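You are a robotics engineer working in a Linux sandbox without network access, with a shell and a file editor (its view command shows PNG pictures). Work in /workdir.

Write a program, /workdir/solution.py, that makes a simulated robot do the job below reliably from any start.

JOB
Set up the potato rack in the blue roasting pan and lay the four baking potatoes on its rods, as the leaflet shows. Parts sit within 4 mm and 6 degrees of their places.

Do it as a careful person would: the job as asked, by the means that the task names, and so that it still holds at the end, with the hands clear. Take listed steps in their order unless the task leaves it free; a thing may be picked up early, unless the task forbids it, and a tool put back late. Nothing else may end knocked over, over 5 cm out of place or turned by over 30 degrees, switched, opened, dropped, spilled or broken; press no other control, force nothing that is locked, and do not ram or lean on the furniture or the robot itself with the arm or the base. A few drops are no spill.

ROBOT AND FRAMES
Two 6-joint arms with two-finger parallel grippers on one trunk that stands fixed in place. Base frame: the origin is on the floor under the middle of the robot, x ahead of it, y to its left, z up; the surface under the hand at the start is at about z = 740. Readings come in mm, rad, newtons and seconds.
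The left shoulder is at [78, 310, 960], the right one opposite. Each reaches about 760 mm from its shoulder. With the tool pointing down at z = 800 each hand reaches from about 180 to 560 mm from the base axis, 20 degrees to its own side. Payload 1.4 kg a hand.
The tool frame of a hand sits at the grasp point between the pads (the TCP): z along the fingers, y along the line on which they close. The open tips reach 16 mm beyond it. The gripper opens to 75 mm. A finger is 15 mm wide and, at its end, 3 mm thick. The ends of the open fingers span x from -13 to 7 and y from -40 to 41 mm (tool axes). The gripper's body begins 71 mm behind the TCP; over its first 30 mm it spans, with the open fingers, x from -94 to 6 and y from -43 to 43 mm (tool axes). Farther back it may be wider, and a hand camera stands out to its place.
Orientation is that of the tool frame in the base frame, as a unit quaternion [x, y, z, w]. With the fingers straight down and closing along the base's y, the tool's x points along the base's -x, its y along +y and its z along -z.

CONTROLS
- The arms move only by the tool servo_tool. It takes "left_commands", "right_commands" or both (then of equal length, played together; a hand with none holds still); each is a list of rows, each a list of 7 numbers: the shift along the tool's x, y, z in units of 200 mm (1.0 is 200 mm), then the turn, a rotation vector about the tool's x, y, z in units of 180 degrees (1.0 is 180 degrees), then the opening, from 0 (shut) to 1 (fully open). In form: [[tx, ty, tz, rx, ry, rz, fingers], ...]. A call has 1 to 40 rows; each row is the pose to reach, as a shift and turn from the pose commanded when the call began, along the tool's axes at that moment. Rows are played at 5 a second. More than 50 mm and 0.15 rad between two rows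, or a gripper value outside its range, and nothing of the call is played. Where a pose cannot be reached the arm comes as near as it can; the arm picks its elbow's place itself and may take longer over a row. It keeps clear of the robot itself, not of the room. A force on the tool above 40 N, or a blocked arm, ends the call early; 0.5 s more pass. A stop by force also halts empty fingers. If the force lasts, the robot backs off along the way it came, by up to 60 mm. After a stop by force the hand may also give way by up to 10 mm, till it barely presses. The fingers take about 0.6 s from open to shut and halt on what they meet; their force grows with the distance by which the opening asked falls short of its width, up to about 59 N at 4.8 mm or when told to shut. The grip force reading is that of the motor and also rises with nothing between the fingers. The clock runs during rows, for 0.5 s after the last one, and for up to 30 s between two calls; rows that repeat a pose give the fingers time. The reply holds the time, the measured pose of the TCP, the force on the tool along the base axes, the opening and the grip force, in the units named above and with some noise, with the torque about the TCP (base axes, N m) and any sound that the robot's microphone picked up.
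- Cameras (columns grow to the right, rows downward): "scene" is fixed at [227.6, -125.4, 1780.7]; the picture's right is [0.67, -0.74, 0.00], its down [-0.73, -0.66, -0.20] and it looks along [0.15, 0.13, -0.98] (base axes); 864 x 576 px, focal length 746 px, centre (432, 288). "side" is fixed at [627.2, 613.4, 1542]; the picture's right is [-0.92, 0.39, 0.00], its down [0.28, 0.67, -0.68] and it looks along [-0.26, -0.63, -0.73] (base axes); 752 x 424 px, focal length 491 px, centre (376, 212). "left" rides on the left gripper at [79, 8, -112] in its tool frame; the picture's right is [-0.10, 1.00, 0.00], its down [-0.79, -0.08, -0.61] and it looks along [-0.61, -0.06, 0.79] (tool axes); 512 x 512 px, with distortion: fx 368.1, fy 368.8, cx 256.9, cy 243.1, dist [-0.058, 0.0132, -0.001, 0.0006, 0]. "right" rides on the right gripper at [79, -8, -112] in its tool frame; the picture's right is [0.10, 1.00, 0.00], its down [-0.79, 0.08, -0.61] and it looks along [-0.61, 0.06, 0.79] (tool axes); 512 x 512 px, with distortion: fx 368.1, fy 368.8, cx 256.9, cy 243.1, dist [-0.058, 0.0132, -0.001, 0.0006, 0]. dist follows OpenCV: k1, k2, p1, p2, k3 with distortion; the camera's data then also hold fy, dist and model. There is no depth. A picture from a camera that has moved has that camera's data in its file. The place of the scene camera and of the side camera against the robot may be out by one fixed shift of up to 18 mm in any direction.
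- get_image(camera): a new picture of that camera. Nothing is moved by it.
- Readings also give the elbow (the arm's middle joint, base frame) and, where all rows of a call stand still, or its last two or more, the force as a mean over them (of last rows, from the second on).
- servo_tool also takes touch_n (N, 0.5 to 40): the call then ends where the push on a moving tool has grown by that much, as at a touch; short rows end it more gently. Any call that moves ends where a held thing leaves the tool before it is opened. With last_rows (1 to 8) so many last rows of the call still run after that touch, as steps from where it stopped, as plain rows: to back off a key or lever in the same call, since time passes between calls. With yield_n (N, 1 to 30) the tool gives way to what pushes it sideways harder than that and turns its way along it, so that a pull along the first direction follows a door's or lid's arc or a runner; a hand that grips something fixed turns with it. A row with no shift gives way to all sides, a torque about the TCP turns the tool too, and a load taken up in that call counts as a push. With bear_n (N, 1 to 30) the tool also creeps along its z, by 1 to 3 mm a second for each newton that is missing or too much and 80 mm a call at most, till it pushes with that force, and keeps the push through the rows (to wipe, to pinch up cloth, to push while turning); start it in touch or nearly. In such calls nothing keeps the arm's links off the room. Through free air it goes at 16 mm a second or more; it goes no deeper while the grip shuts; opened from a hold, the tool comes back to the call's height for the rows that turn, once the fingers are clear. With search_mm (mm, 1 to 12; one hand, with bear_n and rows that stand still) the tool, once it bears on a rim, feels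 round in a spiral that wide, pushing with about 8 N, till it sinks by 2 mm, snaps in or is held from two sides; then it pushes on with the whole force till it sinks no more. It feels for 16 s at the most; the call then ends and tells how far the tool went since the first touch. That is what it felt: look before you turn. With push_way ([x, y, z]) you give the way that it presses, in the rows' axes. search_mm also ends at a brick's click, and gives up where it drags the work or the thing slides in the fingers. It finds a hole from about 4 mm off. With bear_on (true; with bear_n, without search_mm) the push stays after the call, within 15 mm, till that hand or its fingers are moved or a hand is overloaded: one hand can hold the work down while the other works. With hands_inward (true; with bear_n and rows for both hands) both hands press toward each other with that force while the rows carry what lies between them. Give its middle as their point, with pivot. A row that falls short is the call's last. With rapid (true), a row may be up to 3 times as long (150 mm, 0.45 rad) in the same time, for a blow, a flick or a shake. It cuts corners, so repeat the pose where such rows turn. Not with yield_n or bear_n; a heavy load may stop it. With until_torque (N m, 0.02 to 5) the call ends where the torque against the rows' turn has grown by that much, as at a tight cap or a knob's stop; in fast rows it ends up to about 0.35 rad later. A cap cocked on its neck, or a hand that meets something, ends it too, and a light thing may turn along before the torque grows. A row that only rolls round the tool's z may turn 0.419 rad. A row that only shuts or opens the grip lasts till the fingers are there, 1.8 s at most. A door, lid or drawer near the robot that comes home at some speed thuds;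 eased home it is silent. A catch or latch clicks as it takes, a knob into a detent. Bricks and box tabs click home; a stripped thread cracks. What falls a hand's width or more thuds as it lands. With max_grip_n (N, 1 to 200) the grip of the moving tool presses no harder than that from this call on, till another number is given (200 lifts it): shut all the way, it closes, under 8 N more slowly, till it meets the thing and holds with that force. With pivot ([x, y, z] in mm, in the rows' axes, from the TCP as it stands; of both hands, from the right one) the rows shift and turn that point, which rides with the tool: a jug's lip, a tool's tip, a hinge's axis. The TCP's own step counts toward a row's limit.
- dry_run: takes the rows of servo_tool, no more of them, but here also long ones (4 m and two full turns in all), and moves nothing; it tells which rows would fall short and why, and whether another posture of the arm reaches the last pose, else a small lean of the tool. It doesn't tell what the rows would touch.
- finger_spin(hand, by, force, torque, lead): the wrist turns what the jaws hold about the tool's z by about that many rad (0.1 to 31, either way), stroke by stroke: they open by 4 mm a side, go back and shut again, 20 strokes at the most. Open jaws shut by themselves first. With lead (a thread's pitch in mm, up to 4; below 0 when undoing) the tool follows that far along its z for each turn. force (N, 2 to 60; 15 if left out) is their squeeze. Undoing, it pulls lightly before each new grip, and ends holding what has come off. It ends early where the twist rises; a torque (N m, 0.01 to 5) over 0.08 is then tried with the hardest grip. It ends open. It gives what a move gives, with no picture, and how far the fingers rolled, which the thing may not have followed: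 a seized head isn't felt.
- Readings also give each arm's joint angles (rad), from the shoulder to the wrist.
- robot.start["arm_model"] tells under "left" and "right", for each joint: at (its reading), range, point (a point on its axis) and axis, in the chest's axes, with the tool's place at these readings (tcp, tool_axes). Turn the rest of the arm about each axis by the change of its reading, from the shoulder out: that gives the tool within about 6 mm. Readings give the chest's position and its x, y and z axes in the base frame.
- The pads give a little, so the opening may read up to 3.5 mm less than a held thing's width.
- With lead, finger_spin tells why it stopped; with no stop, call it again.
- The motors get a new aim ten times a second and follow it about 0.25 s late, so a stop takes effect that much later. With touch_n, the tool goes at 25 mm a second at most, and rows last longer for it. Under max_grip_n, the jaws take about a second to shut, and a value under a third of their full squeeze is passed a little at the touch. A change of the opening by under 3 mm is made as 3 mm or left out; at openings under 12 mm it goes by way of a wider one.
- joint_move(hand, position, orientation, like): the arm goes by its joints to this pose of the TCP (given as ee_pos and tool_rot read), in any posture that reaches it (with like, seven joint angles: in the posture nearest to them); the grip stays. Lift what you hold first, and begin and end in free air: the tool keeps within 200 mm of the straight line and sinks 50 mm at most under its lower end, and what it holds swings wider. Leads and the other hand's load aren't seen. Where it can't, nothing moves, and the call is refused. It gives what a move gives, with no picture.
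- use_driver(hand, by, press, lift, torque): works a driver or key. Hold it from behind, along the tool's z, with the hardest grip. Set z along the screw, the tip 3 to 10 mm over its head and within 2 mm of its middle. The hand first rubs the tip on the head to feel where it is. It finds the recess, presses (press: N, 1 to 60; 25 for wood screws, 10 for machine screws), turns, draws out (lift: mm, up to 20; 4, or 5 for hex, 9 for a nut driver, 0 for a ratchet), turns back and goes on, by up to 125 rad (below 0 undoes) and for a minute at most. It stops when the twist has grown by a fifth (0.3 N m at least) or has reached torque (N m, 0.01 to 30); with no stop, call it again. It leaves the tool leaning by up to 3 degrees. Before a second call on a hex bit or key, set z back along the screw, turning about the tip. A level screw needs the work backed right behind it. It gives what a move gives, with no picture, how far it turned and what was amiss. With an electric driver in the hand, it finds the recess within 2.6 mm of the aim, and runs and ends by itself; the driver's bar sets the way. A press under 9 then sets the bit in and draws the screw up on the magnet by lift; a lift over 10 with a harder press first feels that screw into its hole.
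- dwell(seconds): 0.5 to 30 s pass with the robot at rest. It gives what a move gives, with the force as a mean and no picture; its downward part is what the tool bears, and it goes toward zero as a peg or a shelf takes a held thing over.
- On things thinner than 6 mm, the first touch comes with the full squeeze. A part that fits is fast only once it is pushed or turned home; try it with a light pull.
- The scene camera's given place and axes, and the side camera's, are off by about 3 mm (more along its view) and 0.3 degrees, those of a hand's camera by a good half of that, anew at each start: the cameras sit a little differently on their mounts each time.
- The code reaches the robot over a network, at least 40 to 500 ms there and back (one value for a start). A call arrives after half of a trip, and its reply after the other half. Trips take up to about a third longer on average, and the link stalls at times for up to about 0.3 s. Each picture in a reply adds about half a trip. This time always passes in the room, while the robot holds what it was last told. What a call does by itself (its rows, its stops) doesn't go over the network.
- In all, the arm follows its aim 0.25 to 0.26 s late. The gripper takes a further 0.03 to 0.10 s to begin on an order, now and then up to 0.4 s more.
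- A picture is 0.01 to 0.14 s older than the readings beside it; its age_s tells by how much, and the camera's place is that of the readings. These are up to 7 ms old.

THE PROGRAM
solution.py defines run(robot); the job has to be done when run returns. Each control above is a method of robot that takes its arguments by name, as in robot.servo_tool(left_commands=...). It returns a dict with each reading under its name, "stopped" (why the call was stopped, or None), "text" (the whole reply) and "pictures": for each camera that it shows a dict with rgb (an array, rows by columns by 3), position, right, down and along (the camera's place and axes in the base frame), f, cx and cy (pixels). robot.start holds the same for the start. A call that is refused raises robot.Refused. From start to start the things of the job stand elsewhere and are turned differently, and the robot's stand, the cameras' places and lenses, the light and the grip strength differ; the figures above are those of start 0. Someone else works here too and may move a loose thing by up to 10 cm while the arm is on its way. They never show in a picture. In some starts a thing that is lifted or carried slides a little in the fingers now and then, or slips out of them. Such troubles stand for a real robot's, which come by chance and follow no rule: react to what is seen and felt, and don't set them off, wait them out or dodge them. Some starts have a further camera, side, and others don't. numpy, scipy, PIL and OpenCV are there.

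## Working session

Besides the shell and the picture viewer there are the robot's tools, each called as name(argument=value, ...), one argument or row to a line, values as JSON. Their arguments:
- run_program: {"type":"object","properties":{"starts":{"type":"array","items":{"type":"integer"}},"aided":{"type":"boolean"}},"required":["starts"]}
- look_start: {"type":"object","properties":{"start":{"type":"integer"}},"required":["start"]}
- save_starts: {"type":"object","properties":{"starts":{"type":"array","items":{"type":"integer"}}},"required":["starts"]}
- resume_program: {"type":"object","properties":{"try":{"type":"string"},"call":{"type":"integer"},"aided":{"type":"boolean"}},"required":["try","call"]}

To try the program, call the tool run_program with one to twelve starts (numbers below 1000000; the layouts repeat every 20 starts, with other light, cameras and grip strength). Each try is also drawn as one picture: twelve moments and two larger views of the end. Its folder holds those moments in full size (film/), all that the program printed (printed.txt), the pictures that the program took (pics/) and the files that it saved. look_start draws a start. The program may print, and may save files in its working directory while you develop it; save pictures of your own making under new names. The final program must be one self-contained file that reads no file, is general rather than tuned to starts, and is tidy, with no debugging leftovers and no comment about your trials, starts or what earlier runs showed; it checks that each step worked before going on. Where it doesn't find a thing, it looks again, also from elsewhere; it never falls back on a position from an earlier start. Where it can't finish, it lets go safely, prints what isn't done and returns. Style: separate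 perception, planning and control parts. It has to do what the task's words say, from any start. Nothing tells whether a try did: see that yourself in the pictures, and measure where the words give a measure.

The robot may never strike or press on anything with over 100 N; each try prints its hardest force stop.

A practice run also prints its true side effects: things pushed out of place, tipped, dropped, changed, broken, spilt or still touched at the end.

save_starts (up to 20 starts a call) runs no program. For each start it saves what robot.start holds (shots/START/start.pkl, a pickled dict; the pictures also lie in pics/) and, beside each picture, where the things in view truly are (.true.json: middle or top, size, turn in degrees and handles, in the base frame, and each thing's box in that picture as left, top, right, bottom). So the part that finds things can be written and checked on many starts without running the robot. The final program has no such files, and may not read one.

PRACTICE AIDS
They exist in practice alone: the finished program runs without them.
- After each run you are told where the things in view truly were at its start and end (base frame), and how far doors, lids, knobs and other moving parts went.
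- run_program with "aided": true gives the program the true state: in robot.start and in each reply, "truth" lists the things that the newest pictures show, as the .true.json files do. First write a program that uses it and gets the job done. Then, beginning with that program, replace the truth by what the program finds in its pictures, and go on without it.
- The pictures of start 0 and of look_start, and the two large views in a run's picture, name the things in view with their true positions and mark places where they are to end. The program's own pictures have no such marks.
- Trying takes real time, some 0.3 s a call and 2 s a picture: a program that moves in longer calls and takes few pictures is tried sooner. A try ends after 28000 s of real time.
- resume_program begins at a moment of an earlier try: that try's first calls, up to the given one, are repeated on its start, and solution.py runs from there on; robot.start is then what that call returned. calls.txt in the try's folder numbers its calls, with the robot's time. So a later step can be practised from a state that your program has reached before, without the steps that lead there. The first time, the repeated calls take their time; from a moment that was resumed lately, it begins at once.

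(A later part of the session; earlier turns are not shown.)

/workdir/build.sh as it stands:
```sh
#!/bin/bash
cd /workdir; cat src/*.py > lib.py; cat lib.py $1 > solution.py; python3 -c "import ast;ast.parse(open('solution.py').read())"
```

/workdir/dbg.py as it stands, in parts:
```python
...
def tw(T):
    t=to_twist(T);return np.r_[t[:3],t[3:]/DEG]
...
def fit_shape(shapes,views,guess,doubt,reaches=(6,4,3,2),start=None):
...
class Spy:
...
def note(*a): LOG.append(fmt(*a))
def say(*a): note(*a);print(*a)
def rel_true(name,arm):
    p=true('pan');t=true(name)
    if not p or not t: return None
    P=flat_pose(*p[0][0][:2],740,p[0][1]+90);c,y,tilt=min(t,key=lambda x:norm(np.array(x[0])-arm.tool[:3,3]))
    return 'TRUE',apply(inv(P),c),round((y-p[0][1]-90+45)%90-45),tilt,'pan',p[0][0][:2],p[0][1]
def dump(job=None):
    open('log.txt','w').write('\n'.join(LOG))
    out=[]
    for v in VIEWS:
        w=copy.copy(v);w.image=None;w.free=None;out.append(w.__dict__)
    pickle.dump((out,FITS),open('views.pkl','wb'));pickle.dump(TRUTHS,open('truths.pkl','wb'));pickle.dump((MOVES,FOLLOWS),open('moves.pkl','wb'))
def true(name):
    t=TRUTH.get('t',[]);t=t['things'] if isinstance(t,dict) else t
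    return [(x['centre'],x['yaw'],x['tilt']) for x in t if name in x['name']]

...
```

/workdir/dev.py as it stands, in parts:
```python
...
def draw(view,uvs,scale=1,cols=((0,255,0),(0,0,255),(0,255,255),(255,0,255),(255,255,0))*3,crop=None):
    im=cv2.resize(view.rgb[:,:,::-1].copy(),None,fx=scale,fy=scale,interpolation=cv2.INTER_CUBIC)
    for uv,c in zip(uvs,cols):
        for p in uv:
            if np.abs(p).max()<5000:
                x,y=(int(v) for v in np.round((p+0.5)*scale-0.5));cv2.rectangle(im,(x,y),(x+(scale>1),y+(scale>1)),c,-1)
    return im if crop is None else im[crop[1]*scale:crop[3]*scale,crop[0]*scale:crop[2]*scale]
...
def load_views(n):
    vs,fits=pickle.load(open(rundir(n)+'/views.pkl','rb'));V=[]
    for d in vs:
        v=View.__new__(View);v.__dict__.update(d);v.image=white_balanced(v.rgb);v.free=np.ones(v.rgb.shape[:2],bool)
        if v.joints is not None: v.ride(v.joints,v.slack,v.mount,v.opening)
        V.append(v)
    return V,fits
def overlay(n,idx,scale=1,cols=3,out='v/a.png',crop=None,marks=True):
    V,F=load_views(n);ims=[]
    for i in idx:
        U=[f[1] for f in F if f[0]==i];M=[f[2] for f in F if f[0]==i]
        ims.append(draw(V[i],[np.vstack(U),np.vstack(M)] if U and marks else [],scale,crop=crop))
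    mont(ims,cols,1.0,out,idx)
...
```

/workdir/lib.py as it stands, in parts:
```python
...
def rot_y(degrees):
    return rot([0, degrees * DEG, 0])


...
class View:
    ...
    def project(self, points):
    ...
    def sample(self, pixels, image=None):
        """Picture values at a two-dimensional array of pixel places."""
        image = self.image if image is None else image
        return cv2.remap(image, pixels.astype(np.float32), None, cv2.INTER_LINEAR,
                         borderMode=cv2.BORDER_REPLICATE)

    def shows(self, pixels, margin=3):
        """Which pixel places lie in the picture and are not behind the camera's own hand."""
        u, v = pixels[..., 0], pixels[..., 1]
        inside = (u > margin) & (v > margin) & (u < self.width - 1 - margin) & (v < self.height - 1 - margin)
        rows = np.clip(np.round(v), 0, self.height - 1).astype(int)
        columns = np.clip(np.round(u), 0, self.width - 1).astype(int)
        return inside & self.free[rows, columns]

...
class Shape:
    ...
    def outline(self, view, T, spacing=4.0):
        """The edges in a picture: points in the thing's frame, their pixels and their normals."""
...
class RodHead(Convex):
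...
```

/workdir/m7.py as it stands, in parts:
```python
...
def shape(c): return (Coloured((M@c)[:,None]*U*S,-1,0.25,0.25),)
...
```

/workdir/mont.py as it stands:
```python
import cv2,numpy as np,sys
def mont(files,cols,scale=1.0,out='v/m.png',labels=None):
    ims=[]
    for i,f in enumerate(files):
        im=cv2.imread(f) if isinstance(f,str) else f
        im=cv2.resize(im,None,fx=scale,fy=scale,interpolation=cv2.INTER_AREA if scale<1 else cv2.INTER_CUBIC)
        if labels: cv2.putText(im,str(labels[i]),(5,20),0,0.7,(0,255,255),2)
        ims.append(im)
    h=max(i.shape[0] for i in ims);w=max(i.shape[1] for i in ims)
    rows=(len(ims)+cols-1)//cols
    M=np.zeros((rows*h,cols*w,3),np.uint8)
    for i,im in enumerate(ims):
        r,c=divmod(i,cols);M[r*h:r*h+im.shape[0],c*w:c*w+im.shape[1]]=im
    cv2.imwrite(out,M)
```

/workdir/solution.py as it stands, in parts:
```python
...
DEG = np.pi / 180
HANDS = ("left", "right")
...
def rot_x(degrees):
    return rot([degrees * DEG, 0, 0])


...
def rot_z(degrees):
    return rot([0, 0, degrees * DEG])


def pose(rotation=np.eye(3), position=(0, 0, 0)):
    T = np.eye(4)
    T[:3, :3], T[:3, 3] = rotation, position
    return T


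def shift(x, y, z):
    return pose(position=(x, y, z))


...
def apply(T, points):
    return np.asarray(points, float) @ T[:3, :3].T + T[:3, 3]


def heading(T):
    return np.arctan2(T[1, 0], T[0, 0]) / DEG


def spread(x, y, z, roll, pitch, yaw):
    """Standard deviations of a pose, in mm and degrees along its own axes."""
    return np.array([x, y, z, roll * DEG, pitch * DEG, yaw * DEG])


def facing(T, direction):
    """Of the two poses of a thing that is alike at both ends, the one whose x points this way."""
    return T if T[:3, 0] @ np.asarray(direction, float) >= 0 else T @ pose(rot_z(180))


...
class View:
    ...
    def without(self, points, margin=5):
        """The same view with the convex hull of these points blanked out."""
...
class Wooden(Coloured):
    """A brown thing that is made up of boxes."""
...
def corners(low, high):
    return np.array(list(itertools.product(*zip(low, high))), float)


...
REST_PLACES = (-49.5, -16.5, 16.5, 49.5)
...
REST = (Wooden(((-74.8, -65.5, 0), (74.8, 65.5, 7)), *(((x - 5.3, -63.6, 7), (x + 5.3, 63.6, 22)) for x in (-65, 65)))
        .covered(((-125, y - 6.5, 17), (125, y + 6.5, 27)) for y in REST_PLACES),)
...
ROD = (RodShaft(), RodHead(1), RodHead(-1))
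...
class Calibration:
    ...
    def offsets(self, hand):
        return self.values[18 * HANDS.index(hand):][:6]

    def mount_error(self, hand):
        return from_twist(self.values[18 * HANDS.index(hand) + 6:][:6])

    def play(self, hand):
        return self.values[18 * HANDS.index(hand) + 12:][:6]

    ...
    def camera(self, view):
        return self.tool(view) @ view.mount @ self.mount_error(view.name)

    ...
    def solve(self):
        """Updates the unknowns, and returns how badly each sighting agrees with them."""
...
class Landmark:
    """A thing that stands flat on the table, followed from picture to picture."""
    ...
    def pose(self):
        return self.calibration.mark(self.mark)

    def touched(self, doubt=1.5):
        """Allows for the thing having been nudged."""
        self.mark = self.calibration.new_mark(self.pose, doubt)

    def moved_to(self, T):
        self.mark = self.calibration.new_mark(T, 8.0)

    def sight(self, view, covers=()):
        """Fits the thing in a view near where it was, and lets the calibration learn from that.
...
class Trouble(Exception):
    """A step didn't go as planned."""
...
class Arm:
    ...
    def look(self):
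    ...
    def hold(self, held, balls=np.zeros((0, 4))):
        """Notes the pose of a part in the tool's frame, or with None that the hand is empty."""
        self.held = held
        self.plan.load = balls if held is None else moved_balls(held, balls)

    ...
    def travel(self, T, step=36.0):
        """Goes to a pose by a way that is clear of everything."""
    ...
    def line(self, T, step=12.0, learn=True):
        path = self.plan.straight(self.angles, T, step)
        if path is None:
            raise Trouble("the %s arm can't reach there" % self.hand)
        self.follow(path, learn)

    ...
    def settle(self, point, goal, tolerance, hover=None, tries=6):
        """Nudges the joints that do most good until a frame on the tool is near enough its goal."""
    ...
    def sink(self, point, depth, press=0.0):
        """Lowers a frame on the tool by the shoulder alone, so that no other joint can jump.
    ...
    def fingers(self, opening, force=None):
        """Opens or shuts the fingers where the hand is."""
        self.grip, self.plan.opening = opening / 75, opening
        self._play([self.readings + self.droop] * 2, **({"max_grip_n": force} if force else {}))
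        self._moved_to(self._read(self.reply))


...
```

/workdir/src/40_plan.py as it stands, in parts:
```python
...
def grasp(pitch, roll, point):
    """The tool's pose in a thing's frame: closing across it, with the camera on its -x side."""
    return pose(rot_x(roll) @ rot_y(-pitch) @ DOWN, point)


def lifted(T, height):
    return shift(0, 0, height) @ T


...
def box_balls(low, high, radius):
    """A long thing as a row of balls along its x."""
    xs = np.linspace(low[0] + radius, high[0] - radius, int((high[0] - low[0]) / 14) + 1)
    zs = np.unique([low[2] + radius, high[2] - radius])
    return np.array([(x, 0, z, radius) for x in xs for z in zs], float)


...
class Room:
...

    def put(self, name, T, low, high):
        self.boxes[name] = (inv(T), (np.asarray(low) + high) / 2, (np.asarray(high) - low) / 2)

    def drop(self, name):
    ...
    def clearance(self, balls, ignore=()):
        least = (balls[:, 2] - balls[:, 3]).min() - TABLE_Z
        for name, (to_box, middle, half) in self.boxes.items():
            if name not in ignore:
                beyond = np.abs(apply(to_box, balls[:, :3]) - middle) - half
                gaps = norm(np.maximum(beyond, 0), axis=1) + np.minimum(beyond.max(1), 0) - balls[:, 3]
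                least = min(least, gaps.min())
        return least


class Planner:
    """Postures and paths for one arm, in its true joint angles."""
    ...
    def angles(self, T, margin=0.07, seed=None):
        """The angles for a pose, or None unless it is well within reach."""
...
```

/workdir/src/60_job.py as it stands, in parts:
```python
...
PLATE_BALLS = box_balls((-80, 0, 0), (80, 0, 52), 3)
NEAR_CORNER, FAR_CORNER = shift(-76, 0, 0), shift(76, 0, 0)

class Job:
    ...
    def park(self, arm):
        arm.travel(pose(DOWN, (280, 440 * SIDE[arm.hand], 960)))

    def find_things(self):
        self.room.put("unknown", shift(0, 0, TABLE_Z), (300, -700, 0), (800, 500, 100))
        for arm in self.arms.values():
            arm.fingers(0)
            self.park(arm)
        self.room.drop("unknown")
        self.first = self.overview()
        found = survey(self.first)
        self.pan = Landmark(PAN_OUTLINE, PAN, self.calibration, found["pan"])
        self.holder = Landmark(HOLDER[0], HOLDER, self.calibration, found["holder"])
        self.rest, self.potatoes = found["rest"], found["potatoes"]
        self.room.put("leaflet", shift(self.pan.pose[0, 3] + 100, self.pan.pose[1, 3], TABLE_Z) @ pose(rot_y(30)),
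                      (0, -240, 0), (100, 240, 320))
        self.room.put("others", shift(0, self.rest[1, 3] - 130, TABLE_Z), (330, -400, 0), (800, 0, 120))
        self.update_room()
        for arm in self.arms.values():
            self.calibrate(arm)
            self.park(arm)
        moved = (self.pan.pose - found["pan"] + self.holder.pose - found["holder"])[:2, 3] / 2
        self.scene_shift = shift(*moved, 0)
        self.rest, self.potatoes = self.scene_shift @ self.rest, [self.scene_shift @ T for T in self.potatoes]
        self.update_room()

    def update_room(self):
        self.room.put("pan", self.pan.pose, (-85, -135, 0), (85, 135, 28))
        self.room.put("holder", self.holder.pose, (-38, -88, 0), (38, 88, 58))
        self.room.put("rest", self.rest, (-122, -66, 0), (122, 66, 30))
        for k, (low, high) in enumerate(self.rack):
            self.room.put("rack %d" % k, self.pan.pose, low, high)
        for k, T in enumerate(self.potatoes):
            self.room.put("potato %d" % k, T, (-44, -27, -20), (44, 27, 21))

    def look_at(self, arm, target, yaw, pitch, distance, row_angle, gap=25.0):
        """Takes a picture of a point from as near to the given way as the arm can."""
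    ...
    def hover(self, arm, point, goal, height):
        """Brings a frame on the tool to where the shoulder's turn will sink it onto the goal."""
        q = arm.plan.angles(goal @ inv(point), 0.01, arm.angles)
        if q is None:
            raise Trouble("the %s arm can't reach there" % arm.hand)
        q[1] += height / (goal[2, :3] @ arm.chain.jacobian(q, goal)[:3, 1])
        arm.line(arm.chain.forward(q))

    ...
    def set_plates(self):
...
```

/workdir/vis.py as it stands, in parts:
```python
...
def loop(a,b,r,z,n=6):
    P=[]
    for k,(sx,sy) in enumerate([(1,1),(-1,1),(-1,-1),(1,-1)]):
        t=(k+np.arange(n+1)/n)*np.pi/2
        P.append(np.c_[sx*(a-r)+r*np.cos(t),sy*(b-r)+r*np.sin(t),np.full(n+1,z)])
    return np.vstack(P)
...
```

```bash
cd /workdir
python3 - <<'E'
s=open('/workdir/src/40_plan.py').read()
s=s.replace('''    def put(self, name, T, low, high):
        self.boxes[name] = (inv(T), (np.asarray(low) + high) / 2, (np.asarray(high) - low) / 2)
''','''    def put(self, name, T, low, high, rounding=0.0):
        self.boxes[name] = (inv(T), (np.asarray(low) + high) / 2, (np.asarray(high) - low) / 2 - rounding, rounding)
''')
s=s.replace("for name, (to_box, middle, half) in","for name, (to_box, middle, half, rounding) in")
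s=s.replace("least = min(least, gaps.min())\n        return least\n\n\nclass Planner","least = min(least, gaps.min() - rounding)\n        return least\n\n\nclass Planner")
open('/workdir/src/40_plan.py','w').write(s)
s=open('/workdir/src/60_job.py').read()
s=s.replace('''        self.rest, self.potatoes = found["rest"], found["potatoes"]
''','''        self.rest = Landmark(REST[0], REST, self.calibration, facing(found["rest"], (1, 0, 0)))
        self.potatoes = found["potatoes"]
''')
s=s.replace("self.rest[1, 3] - 130","self.rest.pose[1, 3] - 130")
s=s.replace('''        self.rest, self.potatoes = self.scene_shift @ self.rest, [self.scene_shift @ T for T in self.potatoes]
''','''        self.rest.moved_to(self.scene_shift @ self.rest.pose)
        self.potatoes = [self.scene_shift @ T for T in self.potatoes]
''')
s=s.replace('''"rest", self.rest, (''','''"rest", self.rest.pose, (''')
s+='''
    # ---- rods

    def track_rod(self, arm, view):
        tool = self.calibration.tool(view)
        view.pose = self.calibration.camera(view)
        guess = tool @ arm.held
        fit = max((fit_shape(ROD, [view], guess, spread(6, 0.5, 2, 0.01, 2, 0.3), (8, 5, 3, 2), guess @ shift(x, 0, 0))
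                   for x in (0, -3, 3)), key=lambda fit: fit.count)
        note('rod in hand',view.index,fit.count,round(fit.share,2),tw(inv(guess)@fit.pose))
        arm.hold(inv(tool) @ fit.pose, ROD_BALLS)

    def take_rod(self, arm, y):
        source, grip = shift(0, y, 22), grasp(30, 0, ROD_GRIP)
        arm.fingers(24)
        arm.travel(lifted(self.rest.pose @ source @ grip, 50))
        rest = self.rest.sight(arm.look())
        if rest is None:
            raise Trouble("the rest isn't where it was")
        arm.line(rest @ source @ grip)
        arm.settle(inv(grip), rest @ source, spread(2, 1, 1.5, 2, 1, 1))
        arm.look()
        arm.fingers(0, 200)
        note('rod grip',arm.opening)
        if arm.opening < 4:
            raise Trouble("the fingers missed the rod")
        arm.hold(inv(grip), ROD_BALLS)
        self.rest.touched()
        arm.line(lifted(arm.tool, 50))
        self.track_rod(arm, arm.look())

    def lay_rod(self, arm, x):
        seat = shift(x, 0, ROD_HEIGHT) @ pose(rot_z(90))
        for lean in range(0, 40, 3):
            q = [arm.plan.angles(lifted(self.pan.pose @ seat @ pose(rot_x(-lean)) @ inv(arm.held), z)) for z in (0, 40)]
            if q[0] is not None and q[1] is not None and q[0][2] > 58 * DEG:
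                break
        seat = seat @ pose(rot_x(-lean))
        note('lean',lean)
        arm.travel(lifted(self.pan.pose @ seat @ shift(-50, 0, 0) @ inv(arm.held), 45))
        pan = self.see_rack(arm)
        goal = lifted(pan @ seat, 3.5)
        self.hover(arm, arm.held, goal, 15)
        for _ in range(2):
            pan = self.see_rack(arm)
            goal = lifted(pan @ seat, 3.5)
            ok = arm.settle(arm.held, goal, spread(1, 1, 3, 3, 0.5, 0.35), 15)
        note('aligned',ok,tw(inv(pan@seat)@arm.tool@arm.held),rel_true('rack rod',arm))
        arm.sink(arm.held, (inv(pan) @ arm.tool @ arm.held)[2, 3] - ROD_HEIGHT - 1.5)
        arm.look()
        note('sunk',tw(inv(pan@seat)@arm.tool@arm.held),rel_true('rack rod',arm))
        arm.fingers(18)
        arm.hold(None)
        arm.line(arm.tool @ shift(0, 0, -50))
        arm.look()
        note('left',rel_true('rack rod',arm))
        self.rack.append(((x - 4, -122, ROD_HEIGHT - 4), (x + 4, 122, ROD_HEIGHT + 4)))
        self.update_room()

    def see_rack(self, arm):
        view = arm.look()
        self.track_rod(arm, view)
        pan = self.pan.sight(view.without(apply(arm.tool @ arm.held, corners((-122, -7, -7), (122, 7, 7)))), self.rack)
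        note('pan seen',view.index,pan is not None and tw(inv(self.pan.pose)@pan))
        return self.pan.pose if pan is None else pan

    def set_rods(self):
        arm = self.arms["right"]
        view = self.look_at(arm, self.rest.pose[:3, 3], heading(self.rest.pose), 5, 340, 9)
        if self.rest.sight(view) is None:
            raise Trouble("the rest isn't where it was")
        for y, x in zip(REST_PLACES[::-1], (-21, -55, 55, 21)):
            self.take_rod(arm, y)
            self.lay_rod(arm, x)
        arm.fingers(0)
        for yaw in (90, 45, 0):
            self.look_at(arm, self.pan.pose[:3, 3] + [0, 0, 40], yaw, 5, 300, 14)
        self.park(arm)
'''
s=s.replace("NEAR_CORNER, FAR","ROD_HEIGHT = 47.5\nROD_GRIP = (-49, 0, 4.3)\nROD_BALLS = box_balls((-122, 0, -5), (122, 0, 5), 5)\nNEAR_CORNER, FAR",1)
open('/workdir/src/60_job.py','w').write(s)
E
cat > e1.py <<'E'
import traceback
def run(robot):
    robot=Spy(robot);job=Job(robot)
    try:
        job.find_things()
        note('chi',job.calibration.solve(),'pan',tw(job.pan.pose),true('pan'))
        for h in HANDS: note('offsets',h,job.calibration.offsets(h)/DEG,tw(job.calibration.mount_error(h)),job.calibration.play(h)/DEG)
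        job.set_plates();say('plates done')
        job.set_rods();say('rods done')
    except Trouble as e: say('TROUBLE',e)
    except Exception: say(traceback.format_exc())
    finally: dump()
E
cat dbg.py e1.py > extra.py; ./build.sh extra.py; python3 -m pyflakes solution.py 2>/dev/null | head
```

```text
(no output)
```

run_program(
  starts=[6,9],
  aided=true,
)

```text
start 6: the program ran to its end; ended at 271 s after 178 calls; force stops 0; side effects: none; picture: runs/012_start6/film.png
truly, at the start (base frame, mm): roasting pan middle [523.0, -8.0, 754.0], turned -88.0 degrees; notched plate middle [329.0, -19.0, 772.0], turned -92.0 degrees; notched plate middle [377.0, -21.0, 772.0], turned -92.0 degrees; rack rod middle [500.0, -204.0, 762.0], turned 2.0 degrees; rack rod middle [501.0, -237.0, 762.0], turned 2.0 degrees; rack rod middle [502.0, -270.0, 762.0], turned 2.0 degrees; rack rod middle [504.0, -303.0, 762.0], turned 2.0 degrees; baking potato middle [434.0, 190.0, 760.0], turned -6.0 degrees; baking potato middle [436.0, 288.0, 760.0], turned 175.0 degrees; baking potato middle [561.0, 200.0, 760.0], turned -178.0 degrees; baking potato middle [560.0, 278.0, 760.0], turned 7.0 degrees; plate holder middle [353.0, -20.0, 749.0], turned -92.0 degrees; rod rest middle [502.0, -254.0, 751.0], turned -88.0 degrees
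truly, at the end (base frame, mm): roasting pan middle [523.0, -8.0, 754.0], turned -88.0 degrees; notched plate middle [519.0, 101.0, 770.0], turned 2.0 degrees; notched plate middle [525.0, -118.0, 770.0], turned -178.0 degrees; rack rod middle [502.0, -10.0, 788.0], turned 91.0 degrees; rack rod middle [467.0, -12.0, 788.0], turned 91.0 degrees; rack rod middle [578.0, -7.0, 788.0], turned 92.0 degrees; rack rod middle [544.0, -9.0, 788.0], turned 92.0 degrees; baking potato middle [434.0, 190.0, 760.0], turned -6.0 degrees; baking potato middle [436.0, 288.0, 760.0], turned 175.0 degrees; baking potato middle [561.0, 200.0, 760.0], turned -178.0 degrees; baking potato middle [560.0, 278.0, 760.0], turned 7.0 degrees; spacer sleeve middle [380.0, -480.0, 761.0], turned -90.0 degrees; spacer sleeve middle [380.0, -550.0, 761.0], turned -90.0 degrees; ricing disc middle [480.0, -450.0, 761.0], turned -90.0 degrees; disc rest middle [480.0, -450.0, 750.0], turned -90.0 degrees; press plunger middle [480.0, -550.0, 797.0], turned -90.0 degrees
plates done
rods done

start 9: the program ran to its end; ended at 285 s after 168 calls; force stops 0; side effects: none; picture: runs/012_start9/film.png
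truly, at the start (base frame, mm): roasting pan middle [585.0, 50.0, 754.0], turned -90.0 degrees; notched plate middle [395.0, -10.0, 772.0], turned -102.0 degrees; notched plate middle [442.0, -20.0, 772.0], turned -102.0 degrees; rack rod middle [497.0, -172.0, 762.0], turned 11.0 degrees; rack rod middle [503.0, -204.0, 762.0], turned 11.0 degrees; rack rod middle [510.0, -237.0, 762.0], turned 11.0 degrees; rack rod middle [516.0, -269.0, 762.0], turned 11.0 degrees; baking potato middle [484.0, 240.0, 760.0], turned -6.0 degrees; baking potato middle [486.0, 338.0, 760.0], turned 175.0 degrees; baking potato middle [611.0, 250.0, 760.0], turned -178.0 degrees; baking potato middle [610.0, 328.0, 760.0], turned 7.0 degrees; spacer sleeve middle [430.0, -430.0, 761.0], turned -90.0 degrees; spacer sleeve middle [430.0, -500.0, 761.0], turned -90.0 degrees; ricing disc middle [530.0, -400.0, 761.0], turned -90.0 degrees; press plunger middle [530.0, -500.0, 797.0], turned -90.0 degrees; disc rest middle [530.0, -400.0, 750.0], turned -90.0 degrees
truly, at the end (base frame, mm): roasting pan middle [585.0, 50.0, 754.0], turned -90.0 degrees; notched plate middle [585.0, 160.0, 770.0], turned 0.0 degrees; notched plate middle [585.0, -60.0, 770.0], turned 180.0 degrees; rack rod middle [564.0, 50.0, 788.0], turned 90.0 degrees; rack rod middle [529.0, 50.0, 788.0], turned 90.0 degrees; rack rod middle [640.0, 50.0, 788.0], turned 90.0 degrees; rack rod middle [606.0, 51.0, 788.0], turned 90.0 degrees; baking potato middle [484.0, 240.0, 760.0], turned -6.0 degrees; baking potato middle [486.0, 338.0, 760.0], turned 175.0 degrees; baking potato middle [611.0, 250.0, 760.0], turned -178.0 degrees; baking potato middle [610.0, 328.0, 760.0], turned 7.0 degrees; spacer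 sleeve middle [430.0, -430.0, 761.0], turned -90.0 degrees; spacer sleeve middle [430.0, -500.0, 761.0], turned -90.0 degrees; ricing disc middle [530.0, -400.0, 761.0], turned -90.0 degrees; press plunger middle [530.0, -500.0, 797.0], turned -90.0 degrees; disc rest middle [530.0, -400.0, 750.0], turned -90.0 degrees
plates done
rods done
```

```bash
cd /workdir; grep -v "^   fit" runs/012_start6/log.txt | cut -c1-200 | sed -n '4,200p'
```

```text
aligned 1 [ 2.94  0.92 63.49  1.21 -5.24 -0.03] ('TRUE', array([  -0.81, -109.04,   69.  ]), 0, 5, 'pan', [523.0, -8.0], -88.0)
  sunk 13.8 34.2 [-1.4, -0.5, 0.2]
  sunk 10.8 23.4 [0.6, -0.2, 0.5]
  sunk 5.7 17.7 [0.8, -0.3, 0.3]
seated [ 1.87 -0.11 -1.47 -0.01 -0.66 -0.08] [-0.7, 0.3, -0.7]
left ('TRUE', array([  -1.84, -110.  ,   30.  ]), 0, 0, 'pan', [523.0, -8.0], -88.0)
aligned 1 [ 3.22 -1.79 63.64 -0.88 -5.43 -0.08] ('TRUE', array([  0.81, 109.04,  68.  ]), 0, 5, 'pan', [523.0, -8.0], -88.0)
  sunk 15.6 32.8 [-0.8, 0.4, -0.1]
  sunk 11.5 21.3 [0.4, -1.1, 0.0]
  sunk 6.5 14.9 [-0.5, 0.2, 0.7]
seated [ 1.47 -1.2  -1.54 -0.05 -0.43 -0.07] [-2.3, 1.3, -0.1]
left ('TRUE', array([ -0.16, 110.07,  30.  ]), 0, 0, 'pan', [523.0, -8.0], -88.0)
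plates done
rod grip 7.4
rod in hand 23 84 0.76 [-1.53 -0.46 -2.3   0.    1.01  0.25]
lean 0
rod in hand 24 97 0.88 [ 0.34  0.09 -2.36  0.    0.93  0.05]
pan seen 24 [-0.16 -0.22 -0.19 -0.08  0.11 -0.  ]
rod in hand 25 83 0.75 [ 0.12  0.18 -2.1   0.    0.93 -0.02]
pan seen 25 [-0.2   0.43  0.29  0.09  0.    0.05]
rod in hand 26 82 0.75 [ 0.04  0.15 -1.4   0.    0.65  0.06]
pan seen 26 [ 0.1   0.44  0.25  0.09 -0.04  0.02]
aligned True [ 1.   -4.58 17.67 -0.76 -0.16  0.24] ('TRUE', array([-16.03,  -0.44,  73.  ]), 0, 10, 'pan', [523.0, -8.0], -88.0)
sunk [-1.36  1.23  1.35  1.09  0.55  0.23] ('TRUE', array([-22.09,  -2.23,  56.  ]), 0, 9, 'pan', [523.0, -8.0], -88.0)
left ('TRUE', array([-21.06,  -1.27,  48.  ]), -1, 9, 'pan', [523.0, -8.0], -88.0)
rod grip 7.4
rod in hand 31 87 0.82 [ 0.87 -0.17 -0.33  0.    1.27  0.34]
lean 0
rod in hand 32 98 0.92 [ 0.21  0.19 -2.11  0.    0.89  0.03]
pan seen 32 [ 0.02  0.02 -0.06 -0.04  0.02  0.01]
rod in hand 33 88 0.83 [ 0.04  0.14 -1.47  0.    0.69  0.05]
pan seen 33 [ 0.59 -0.49  1.86  0.04 -0.12 -0.08]
rod in hand 34 87 0.82 [-0.07  0.15 -0.74  0.    0.36  0.06]
pan seen 34 [ 0.34 -0.73  1.   -0.01 -0.05 -0.05]
aligned True [ 1.22 -4.1  17.13 -0.84 -0.35 -0.02] ('TRUE', array([-50.04,  -0.25,  72.  ]), -1, 11, 'pan', [523.0, -8.0], -88.0)
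sunk [-0.88  1.01  0.77  0.74  0.3  -0.01] ('TRUE', array([-55.14,  -3.08,  55.  ]), -1, 10, 'pan', [523.0, -8.0], -88.0)
left ('TRUE', array([-56.14,  -3.04,  53.  ]), 0, 10, 'pan', [523.0, -8.0], -88.0)
rod grip 7.4
rod in hand 39 93 0.85 [-1.82 -0.12 -0.16 -0.    1.56  0.34]
lean 12
rod in hand 40 97 0.88 [ 0.31  0.07 -2.51  0.    1.06 -0.  ]
pan seen 40 False
rod in hand 41 84 0.76 [ 0.01 -0.01 -1.91  0.    0.92 -0.03]
pan seen 41 False
rod in hand 42 78 0.71 [ 0.3  -0.   -1.82  0.    0.74 -0.01]
pan seen 42 [ 0.29  0.29  0.73  0.05 -0.07  0.04]
aligned True [ 1.02 -8.07 17.1  -0.65 -0.54 -0.22] ('TRUE', array([57.  , -0.99, 75.  ]), 1, 22, 'pan', [523.0, -8.0], -88.0)
sunk [-0.66  0.35  0.75  1.04  0.04 -0.1 ] ('TRUE', array([51.93, -2.81, 57.  ]), 0, 20, 'pan', [523.0, -8.0], -88.0)
left ('TRUE', array([55.  , -0.92, 48.  ]), -1, 13, 'pan', [523.0, -8.0], -88.0)
rod grip 7.4
rod in hand 47 94 0.87 [-0.52 -0.13 -1.68  0.    1.24  0.27]
lean 6
rod in hand 48 98 0.92 [ 0.29  0.17 -2.13  0.    0.89  0.07]
pan seen 48 [ 0.81  0.64 -0.65  0.04 -0.01  0.1 ]
rod in hand 49 88 0.81 [-0.21  0.13 -1.65  0.    0.98  0.02]
pan seen 49 [-0.09  0.54  0.58  0.07 -0.04  0.02]
rod in hand 50 82 0.75 [ 0.03  0.12 -0.94  0.    0.42  0.06]
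pan seen 50 [ 0.26  0.17  0.57  0.04 -0.07  0.02]
aligned True [ 0.97 -6.7  19.65 -0.54 -0.67 -0.04] ('TRUE', array([24.98, -0.87, 74.  ]), 0, 17, 'pan', [523.0, -8.0], -88.0)
sunk [-0.6  -0.95  6.57  1.04 -0.1   0.01] ('TRUE', array([20.95, -1.73, 62.  ]), 0, 15, 'pan', [523.0, -8.0], -88.0)
left ('TRUE', array([20.95, -1.73, 48.  ]), 0, 9, 'pan', [523.0, -8.0], -88.0)
rods done
```

```bash
cd /workdir; python3 -c "
from dev import *
overlay((12,6),[22,23,24,26,27,28],1,3,'v/a.png')
overlay((12,6),[23,24,26,40],4,4,'v/b.png',crop=(215,0,315,230))
"
```

```text
(no output)
```

View /workdir/v/a.png

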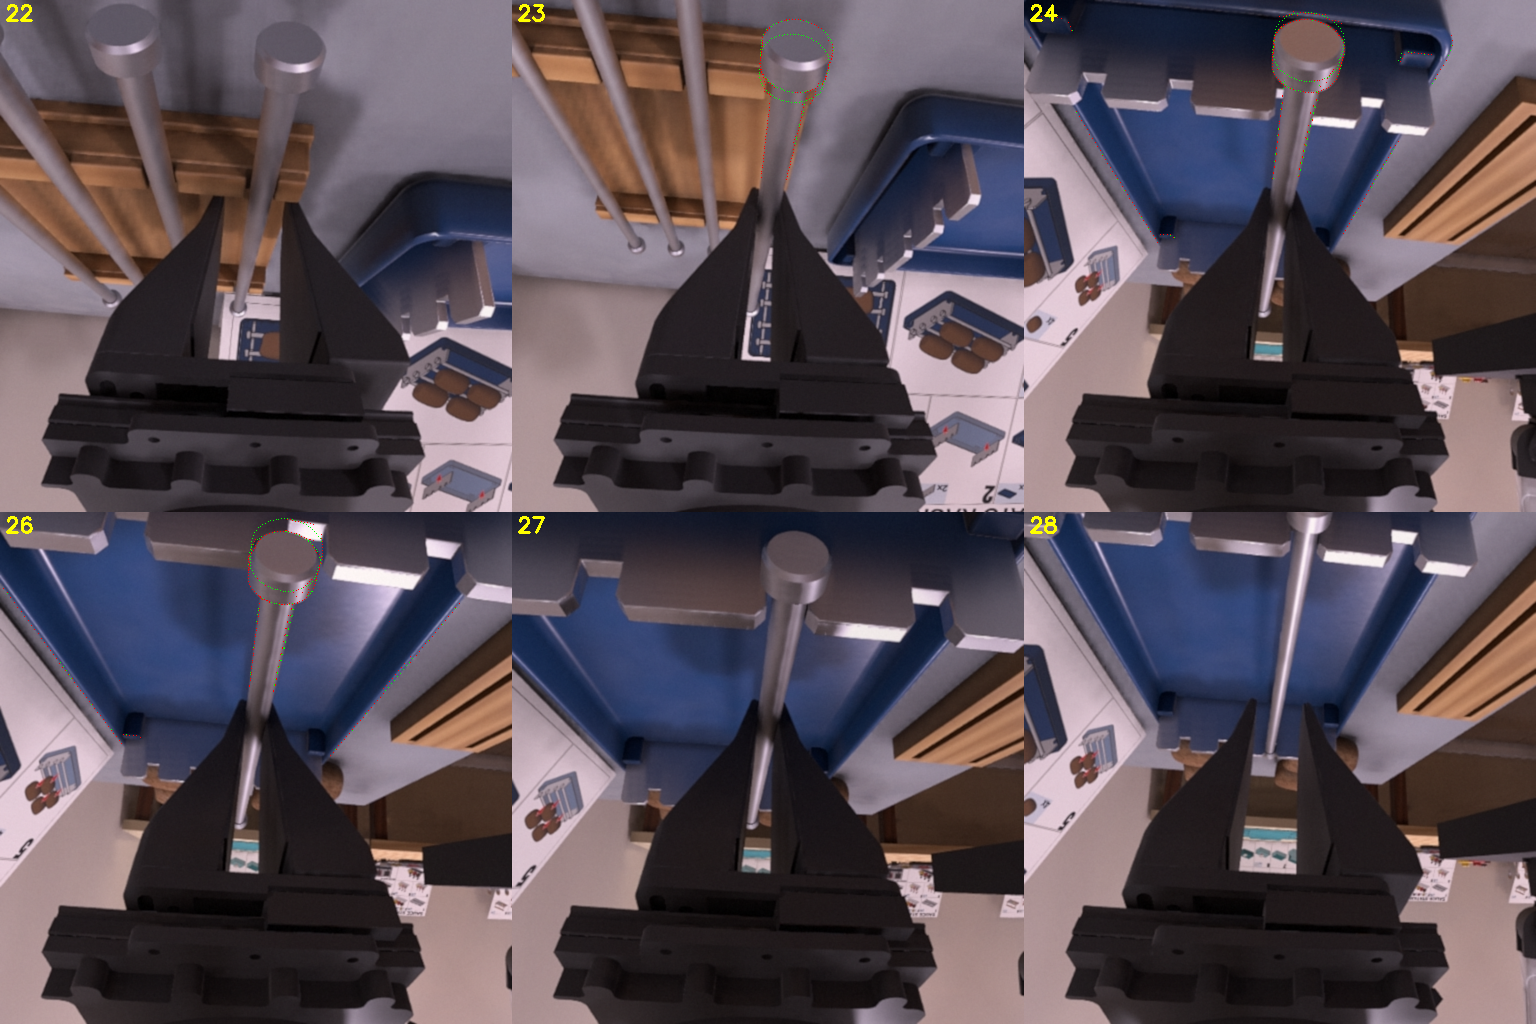

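View /workdir/v/b.png

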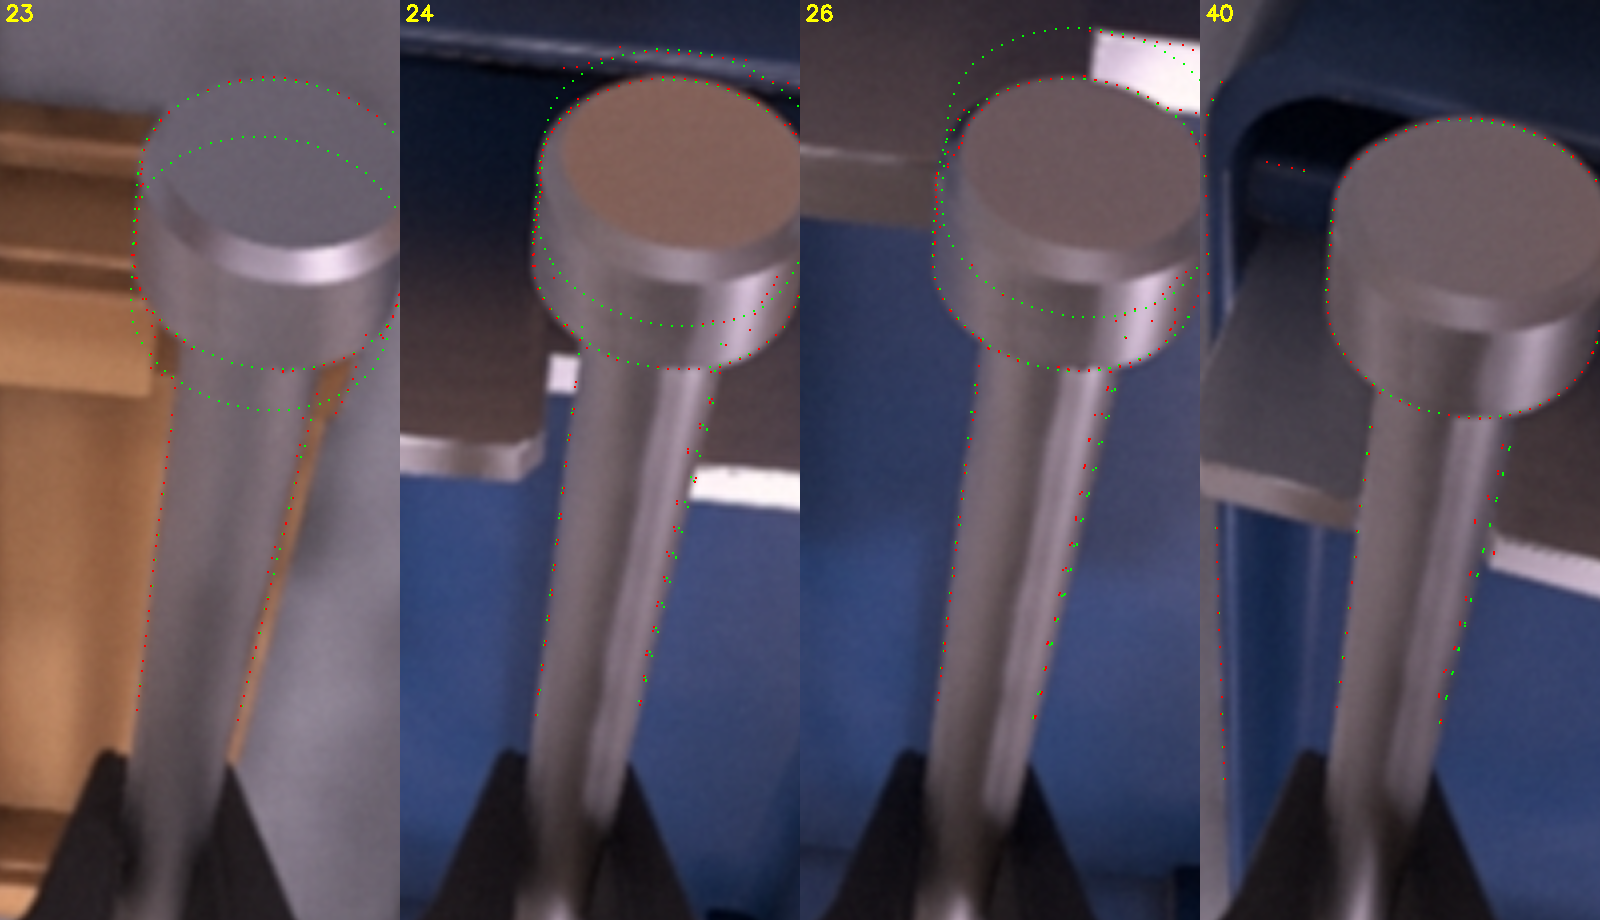

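```bash
cd /workdir; python3 -c "
from dev import *
ims=[];L=[]
for s in (6,9):
    V,F=load_views((12,s))
    idx=[int(l.split()[3]) for l in open(f'runs/012_start{s}/log.txt') if l.startswith('rod in hand')]
    for i in idx[::4]+idx[1::4]+idx[3::4]:
        ims.append(draw(V[i],[],4,crop=(215,265,275,345)));L.append(i)
mont(ims,6,1,'v/a.png',L)
"; grep "rod in\|sunk \[\|left\|lean\|pan seen" runs/012_start9/log.txt | cut -c1-150
```

```text
offsets left [ 0.18 -0.    0.44  2.42  0.52 -2.56] [-0.15 -0.39  0.03  0.15 -0.07 -0.01] [0.16 0.05 0.04 0.04 0.06 0.07]
left ('TRUE', array([  -1., -110.,   30.]), 0, 0, 'pan', [585.0, 50.0], -90.0)
left ('TRUE', array([ -1., 110.,  30.]), 0, 0, 'pan', [585.0, 50.0], -90.0)
rod in hand 23 89 0.85 [ 0.7   0.42 -0.13  0.    0.52  0.21]
lean 12
rod in hand 24 89 0.85 [ 0.42  0.16 -2.24  0.    0.89  0.06]
pan seen 24 [-0.28  0.01 -0.06  0.09  0.24  0.03]
rod in hand 25 69 0.66 [-0.21  0.38 -1.21 -0.    0.62  0.  ]
pan seen 25 [-0.14  0.48  0.11  0.12 -0.04  0.05]
rod in hand 26 90 0.86 [ 0.12  0.21 -1.64  0.    0.71  0.09]
pan seen 26 [-0.34  0.06 -0.55  0.09  0.08  0.08]
sunk [ 1.39 -4.22  7.77  0.09 -0.34 -0.26] ('TRUE', array([-20.,   2.,  61.]), 0, 21, 'pan', [585.0, 50.0], -90.0)
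left ('TRUE', array([-21.,   1.,  48.]), 0, 17, 'pan', [585.0, 50.0], -90.0)
rod in hand 31 97 0.91 [-1.2   0.67 -0.59 -0.    1.08 -0.13]
lean 6
rod in hand 32 97 0.92 [ 0.63  0.04 -1.46 -0.    2.22  0.08]
pan seen 32 [-0.35 -0.2  -0.04  0.03  0.02  0.07]
rod in hand 33 88 0.83 [ 0.15  0.2  -1.63 -0.    0.82  0.14]
pan seen 33 [-0.21  0.15 -0.1   0.07  0.03  0.07]
rod in hand 34 92 0.87 [-0.04  0.24 -1.04  0.    0.5   0.13]
pan seen 34 [-0.08  0.01 -0.32  0.06  0.04  0.02]
sunk [-0.1   1.7  -0.95  1.02  0.41  0.12] ('TRUE', array([-56.,   0.,  48.]), 0, 14, 'pan', [585.0, 50.0], -90.0)
left ('TRUE', array([-56.,   0.,  48.]), 0, 9, 'pan', [585.0, 50.0], -90.0)
rod in hand 39 100 0.93 [-1.19  0.77 -1.04 -0.    1.16 -0.06]
lean 33
rod in hand 40 83 0.76 [-0.17  0.37  0.14 -0.    0.02  0.3 ]
pan seen 40 False
rod in hand 41 93 0.86 [ 0.09  0.16 -1.14 -0.    0.53  0.02]
pan seen 41 False
rod in hand 42 73 0.67 [ 0.03  0.09 -0.66  0.    0.29  0.08]
pan seen 42 False
sunk [-0.38 -2.39  4.21 -0.08  0.43  0.26] ('TRUE', array([53.,  1., 55.]), 1, 42, 'pan', [585.0, 50.0], -90.0)
left ('TRUE', array([55.,  0., 48.]), 0, 33, 'pan', [585.0, 50.0], -90.0)
rod in hand 47 99 0.89 [-2.81  0.72 -0.77 -0.    0.79 -0.07]
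lean 24
rod in hand 48 97 0.88 [ 0.28  0.2  -2.47  0.    1.01  0.15]
pan seen 48 [-0.62  0.18 -1.71 -0.12  0.06  0.27]
rod in hand 49 86 0.78 [ 0.22 -0.03 -2.54  0.    1.14  0.09]
pan seen 49 [ 0.85  0.06  0.8   0.08 -0.11 -0.01]
rod in hand 50 82 0.75 [ 0.07  0.03 -1.95  0.    0.95  0.  ]
pan seen 50 [ 1.71  0.09  1.71  0.12 -0.24 -0.02]
sunk [ 0.87 -3.42  5.63  0.75 -0.28 -0.15] ('TRUE', array([20.,  0., 63.]), 1, 33, 'pan', [585.0, 50.0], -90.0)
left ('TRUE', array([-21.,   0.,  48.]), 0, 15, 'pan', [585.0, 50.0], -90.0)
```

View /workdir/v/a.png

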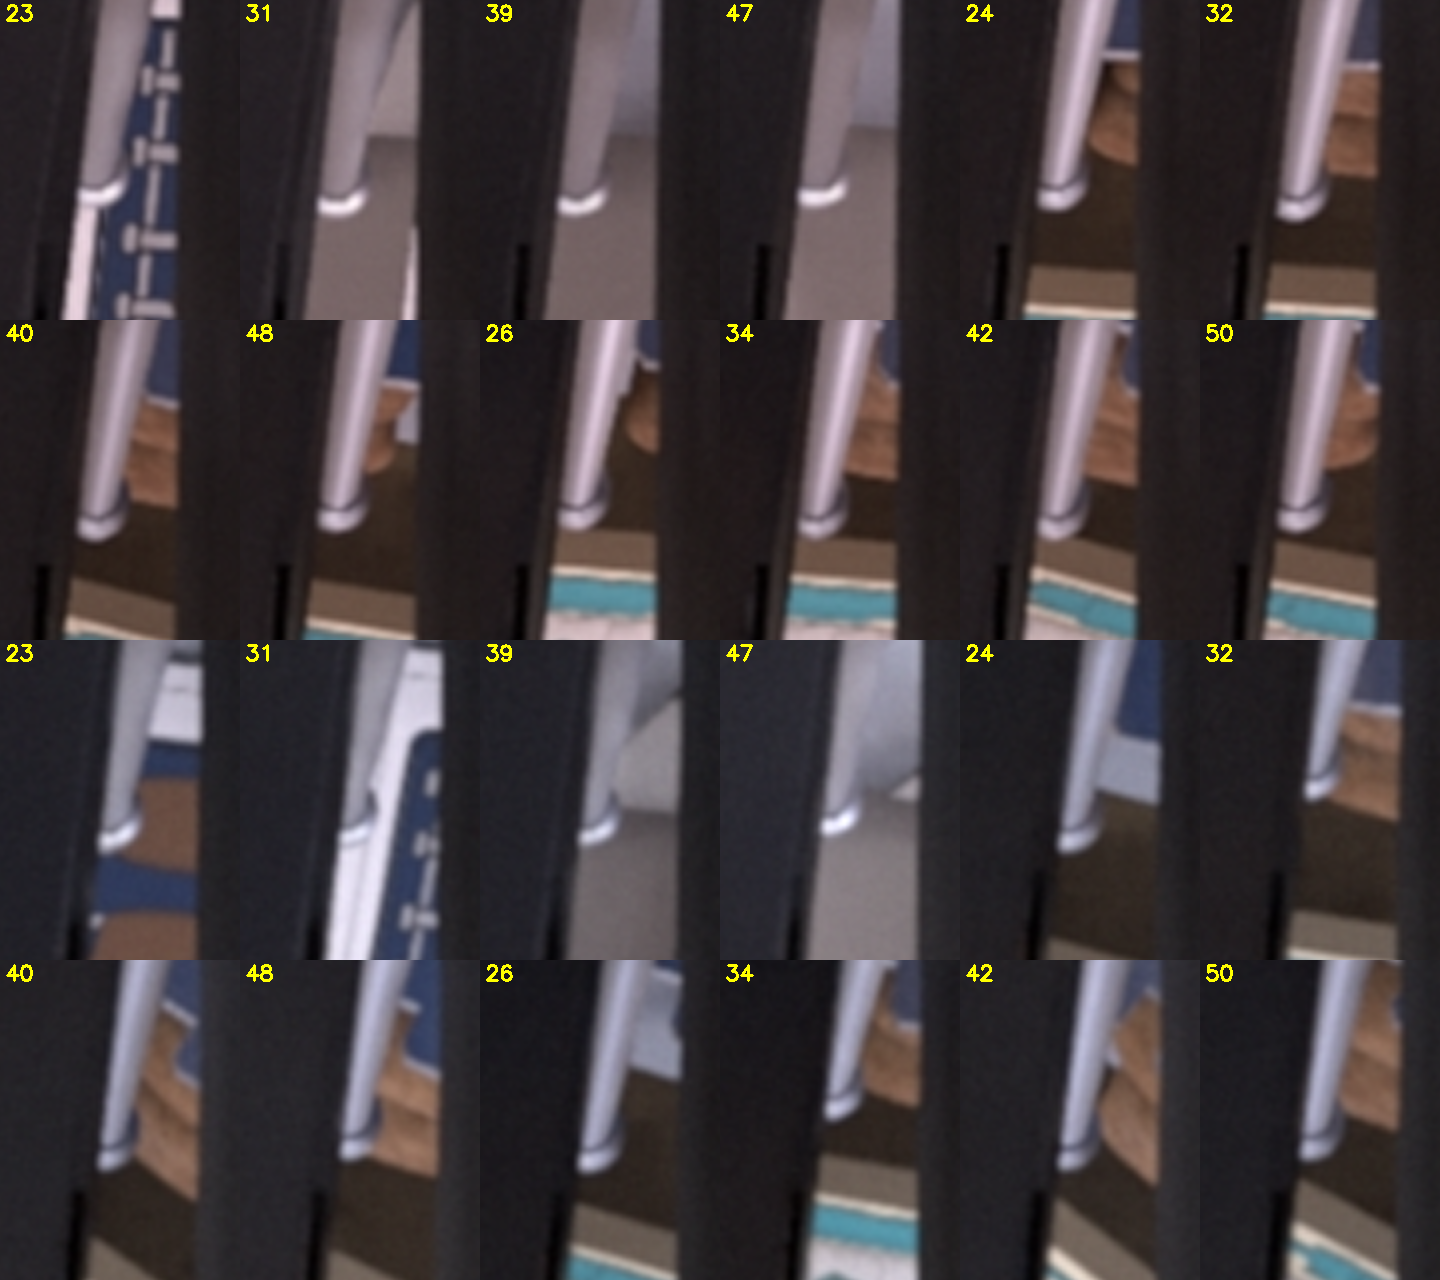

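```bash
cd /workdir
cat > r3.py <<'E'
from dev import *
def edge_scores(view, shape, T, moves, cap=0.06):
    points, pixels, normals = shape.outline(view, T, 3.0)
    light = cv2.GaussianBlur(np.log(view.image + 20), (0, 0), 0.9)
    places = view.project(apply(T, points + moves[:, None]))
    across = np.abs(view.sample(places + normals, light) - view.sample(places - normals, light)).max(2) / 2
    along = np.abs(view.sample(places + normals[:, ::-1] * [1, -1], light) - view.sample(places - normals[:, ::-1] * [1, -1], light)).max(2) / 2
    return (np.clip(across - along, 0, cap) * view.shows(places)).mean(1) / cap
HEAD=RodHead(-1)
def held_rod(view,T,dbg=None):
    steps=np.arange(-10,10.1,0.4);moves=np.array([(x,0,z) for x in steps for z in steps])
    sc=edge_scores(view,HEAD,T,moves)
    T=T@shift(*moves[sc.argmax()])
    f=fit_shape([HEAD],[view],T,spread(1.5,0.7,1.5,0.01,0.01,0.01),(4,3,2));T=f.pose
    angles=np.arange(12,-8,-0.1)
    poses=[T@shift(-119,0,0)@pose(rot_y(a))@shift(119,0,0) for a in angles]
    px=view.project([[apply(P,(119,y,np.sqrt(49-y*y))) for P in poses] for y in (1,2,3)])
    light=np.log(view.sample(px).mean((0,2))+20)
    ridge=-gaussian_filter1d(light,2.5,order=2)*100
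    first=np.argmax(ridge>0.6*ridge.max());k=first+ridge[first:first+8].argmax()
    if dbg is not None: dbg.append((light,ridge,k))
    f=fit_shape([HEAD],[view],poses[k],spread(1.5,0.7,1.5,0.01,0.01,0.01),(3,2))
    return f,sc.max(),ridge[k],angles[k]
if __name__=='__main__':
  import matplotlib;matplotlib.use('Agg');import matplotlib.pyplot as pl
  fig,ax=pl.subplots(4,4,figsize=(16,10));ax=ax.ravel();n=0
  for s in (6,9):
    V,F=load_views((12,s))
    idx=[int(l.split()[3]) for l in open(f'runs/012_start{s}/log.txt') if l.startswith('rod in hand')]
    for j,i in enumerate(idx):
        v=V[i];tool=v.pose@inv(v.mount);G=tool@inv(grasp(30,0,(-49,0,4.3)));d=[]
        f,sc,r,a=held_rod(v,G,d);D=inv(G@shift(-49,0,0))@f.pose@shift(-49,0,0)
        print(s,i,f.count,round(f.share,2),round(sc,2),round(r,2),tw(D))
        if j%4<2: ax[n].plot(d[0][0]);ax[n].plot(d[0][1]);ax[n].axvline(d[0][2],c='k',lw=.5);ax[n].set_title(f'{s} {i}');n+=1
  pl.tight_layout();pl.savefig('v/a.png',dpi=80)
E
python3 r3.py
```

```text
Traceback (most recent call last):
  File "/workdir/r3.py", line 25, in <module>
    import matplotlib;matplotlib.use('Agg');import matplotlib.pyplot as pl
    ^^^^^^^^^^^^^^^^^
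ModuleNotFoundError: No module named 'matplotlib'
```

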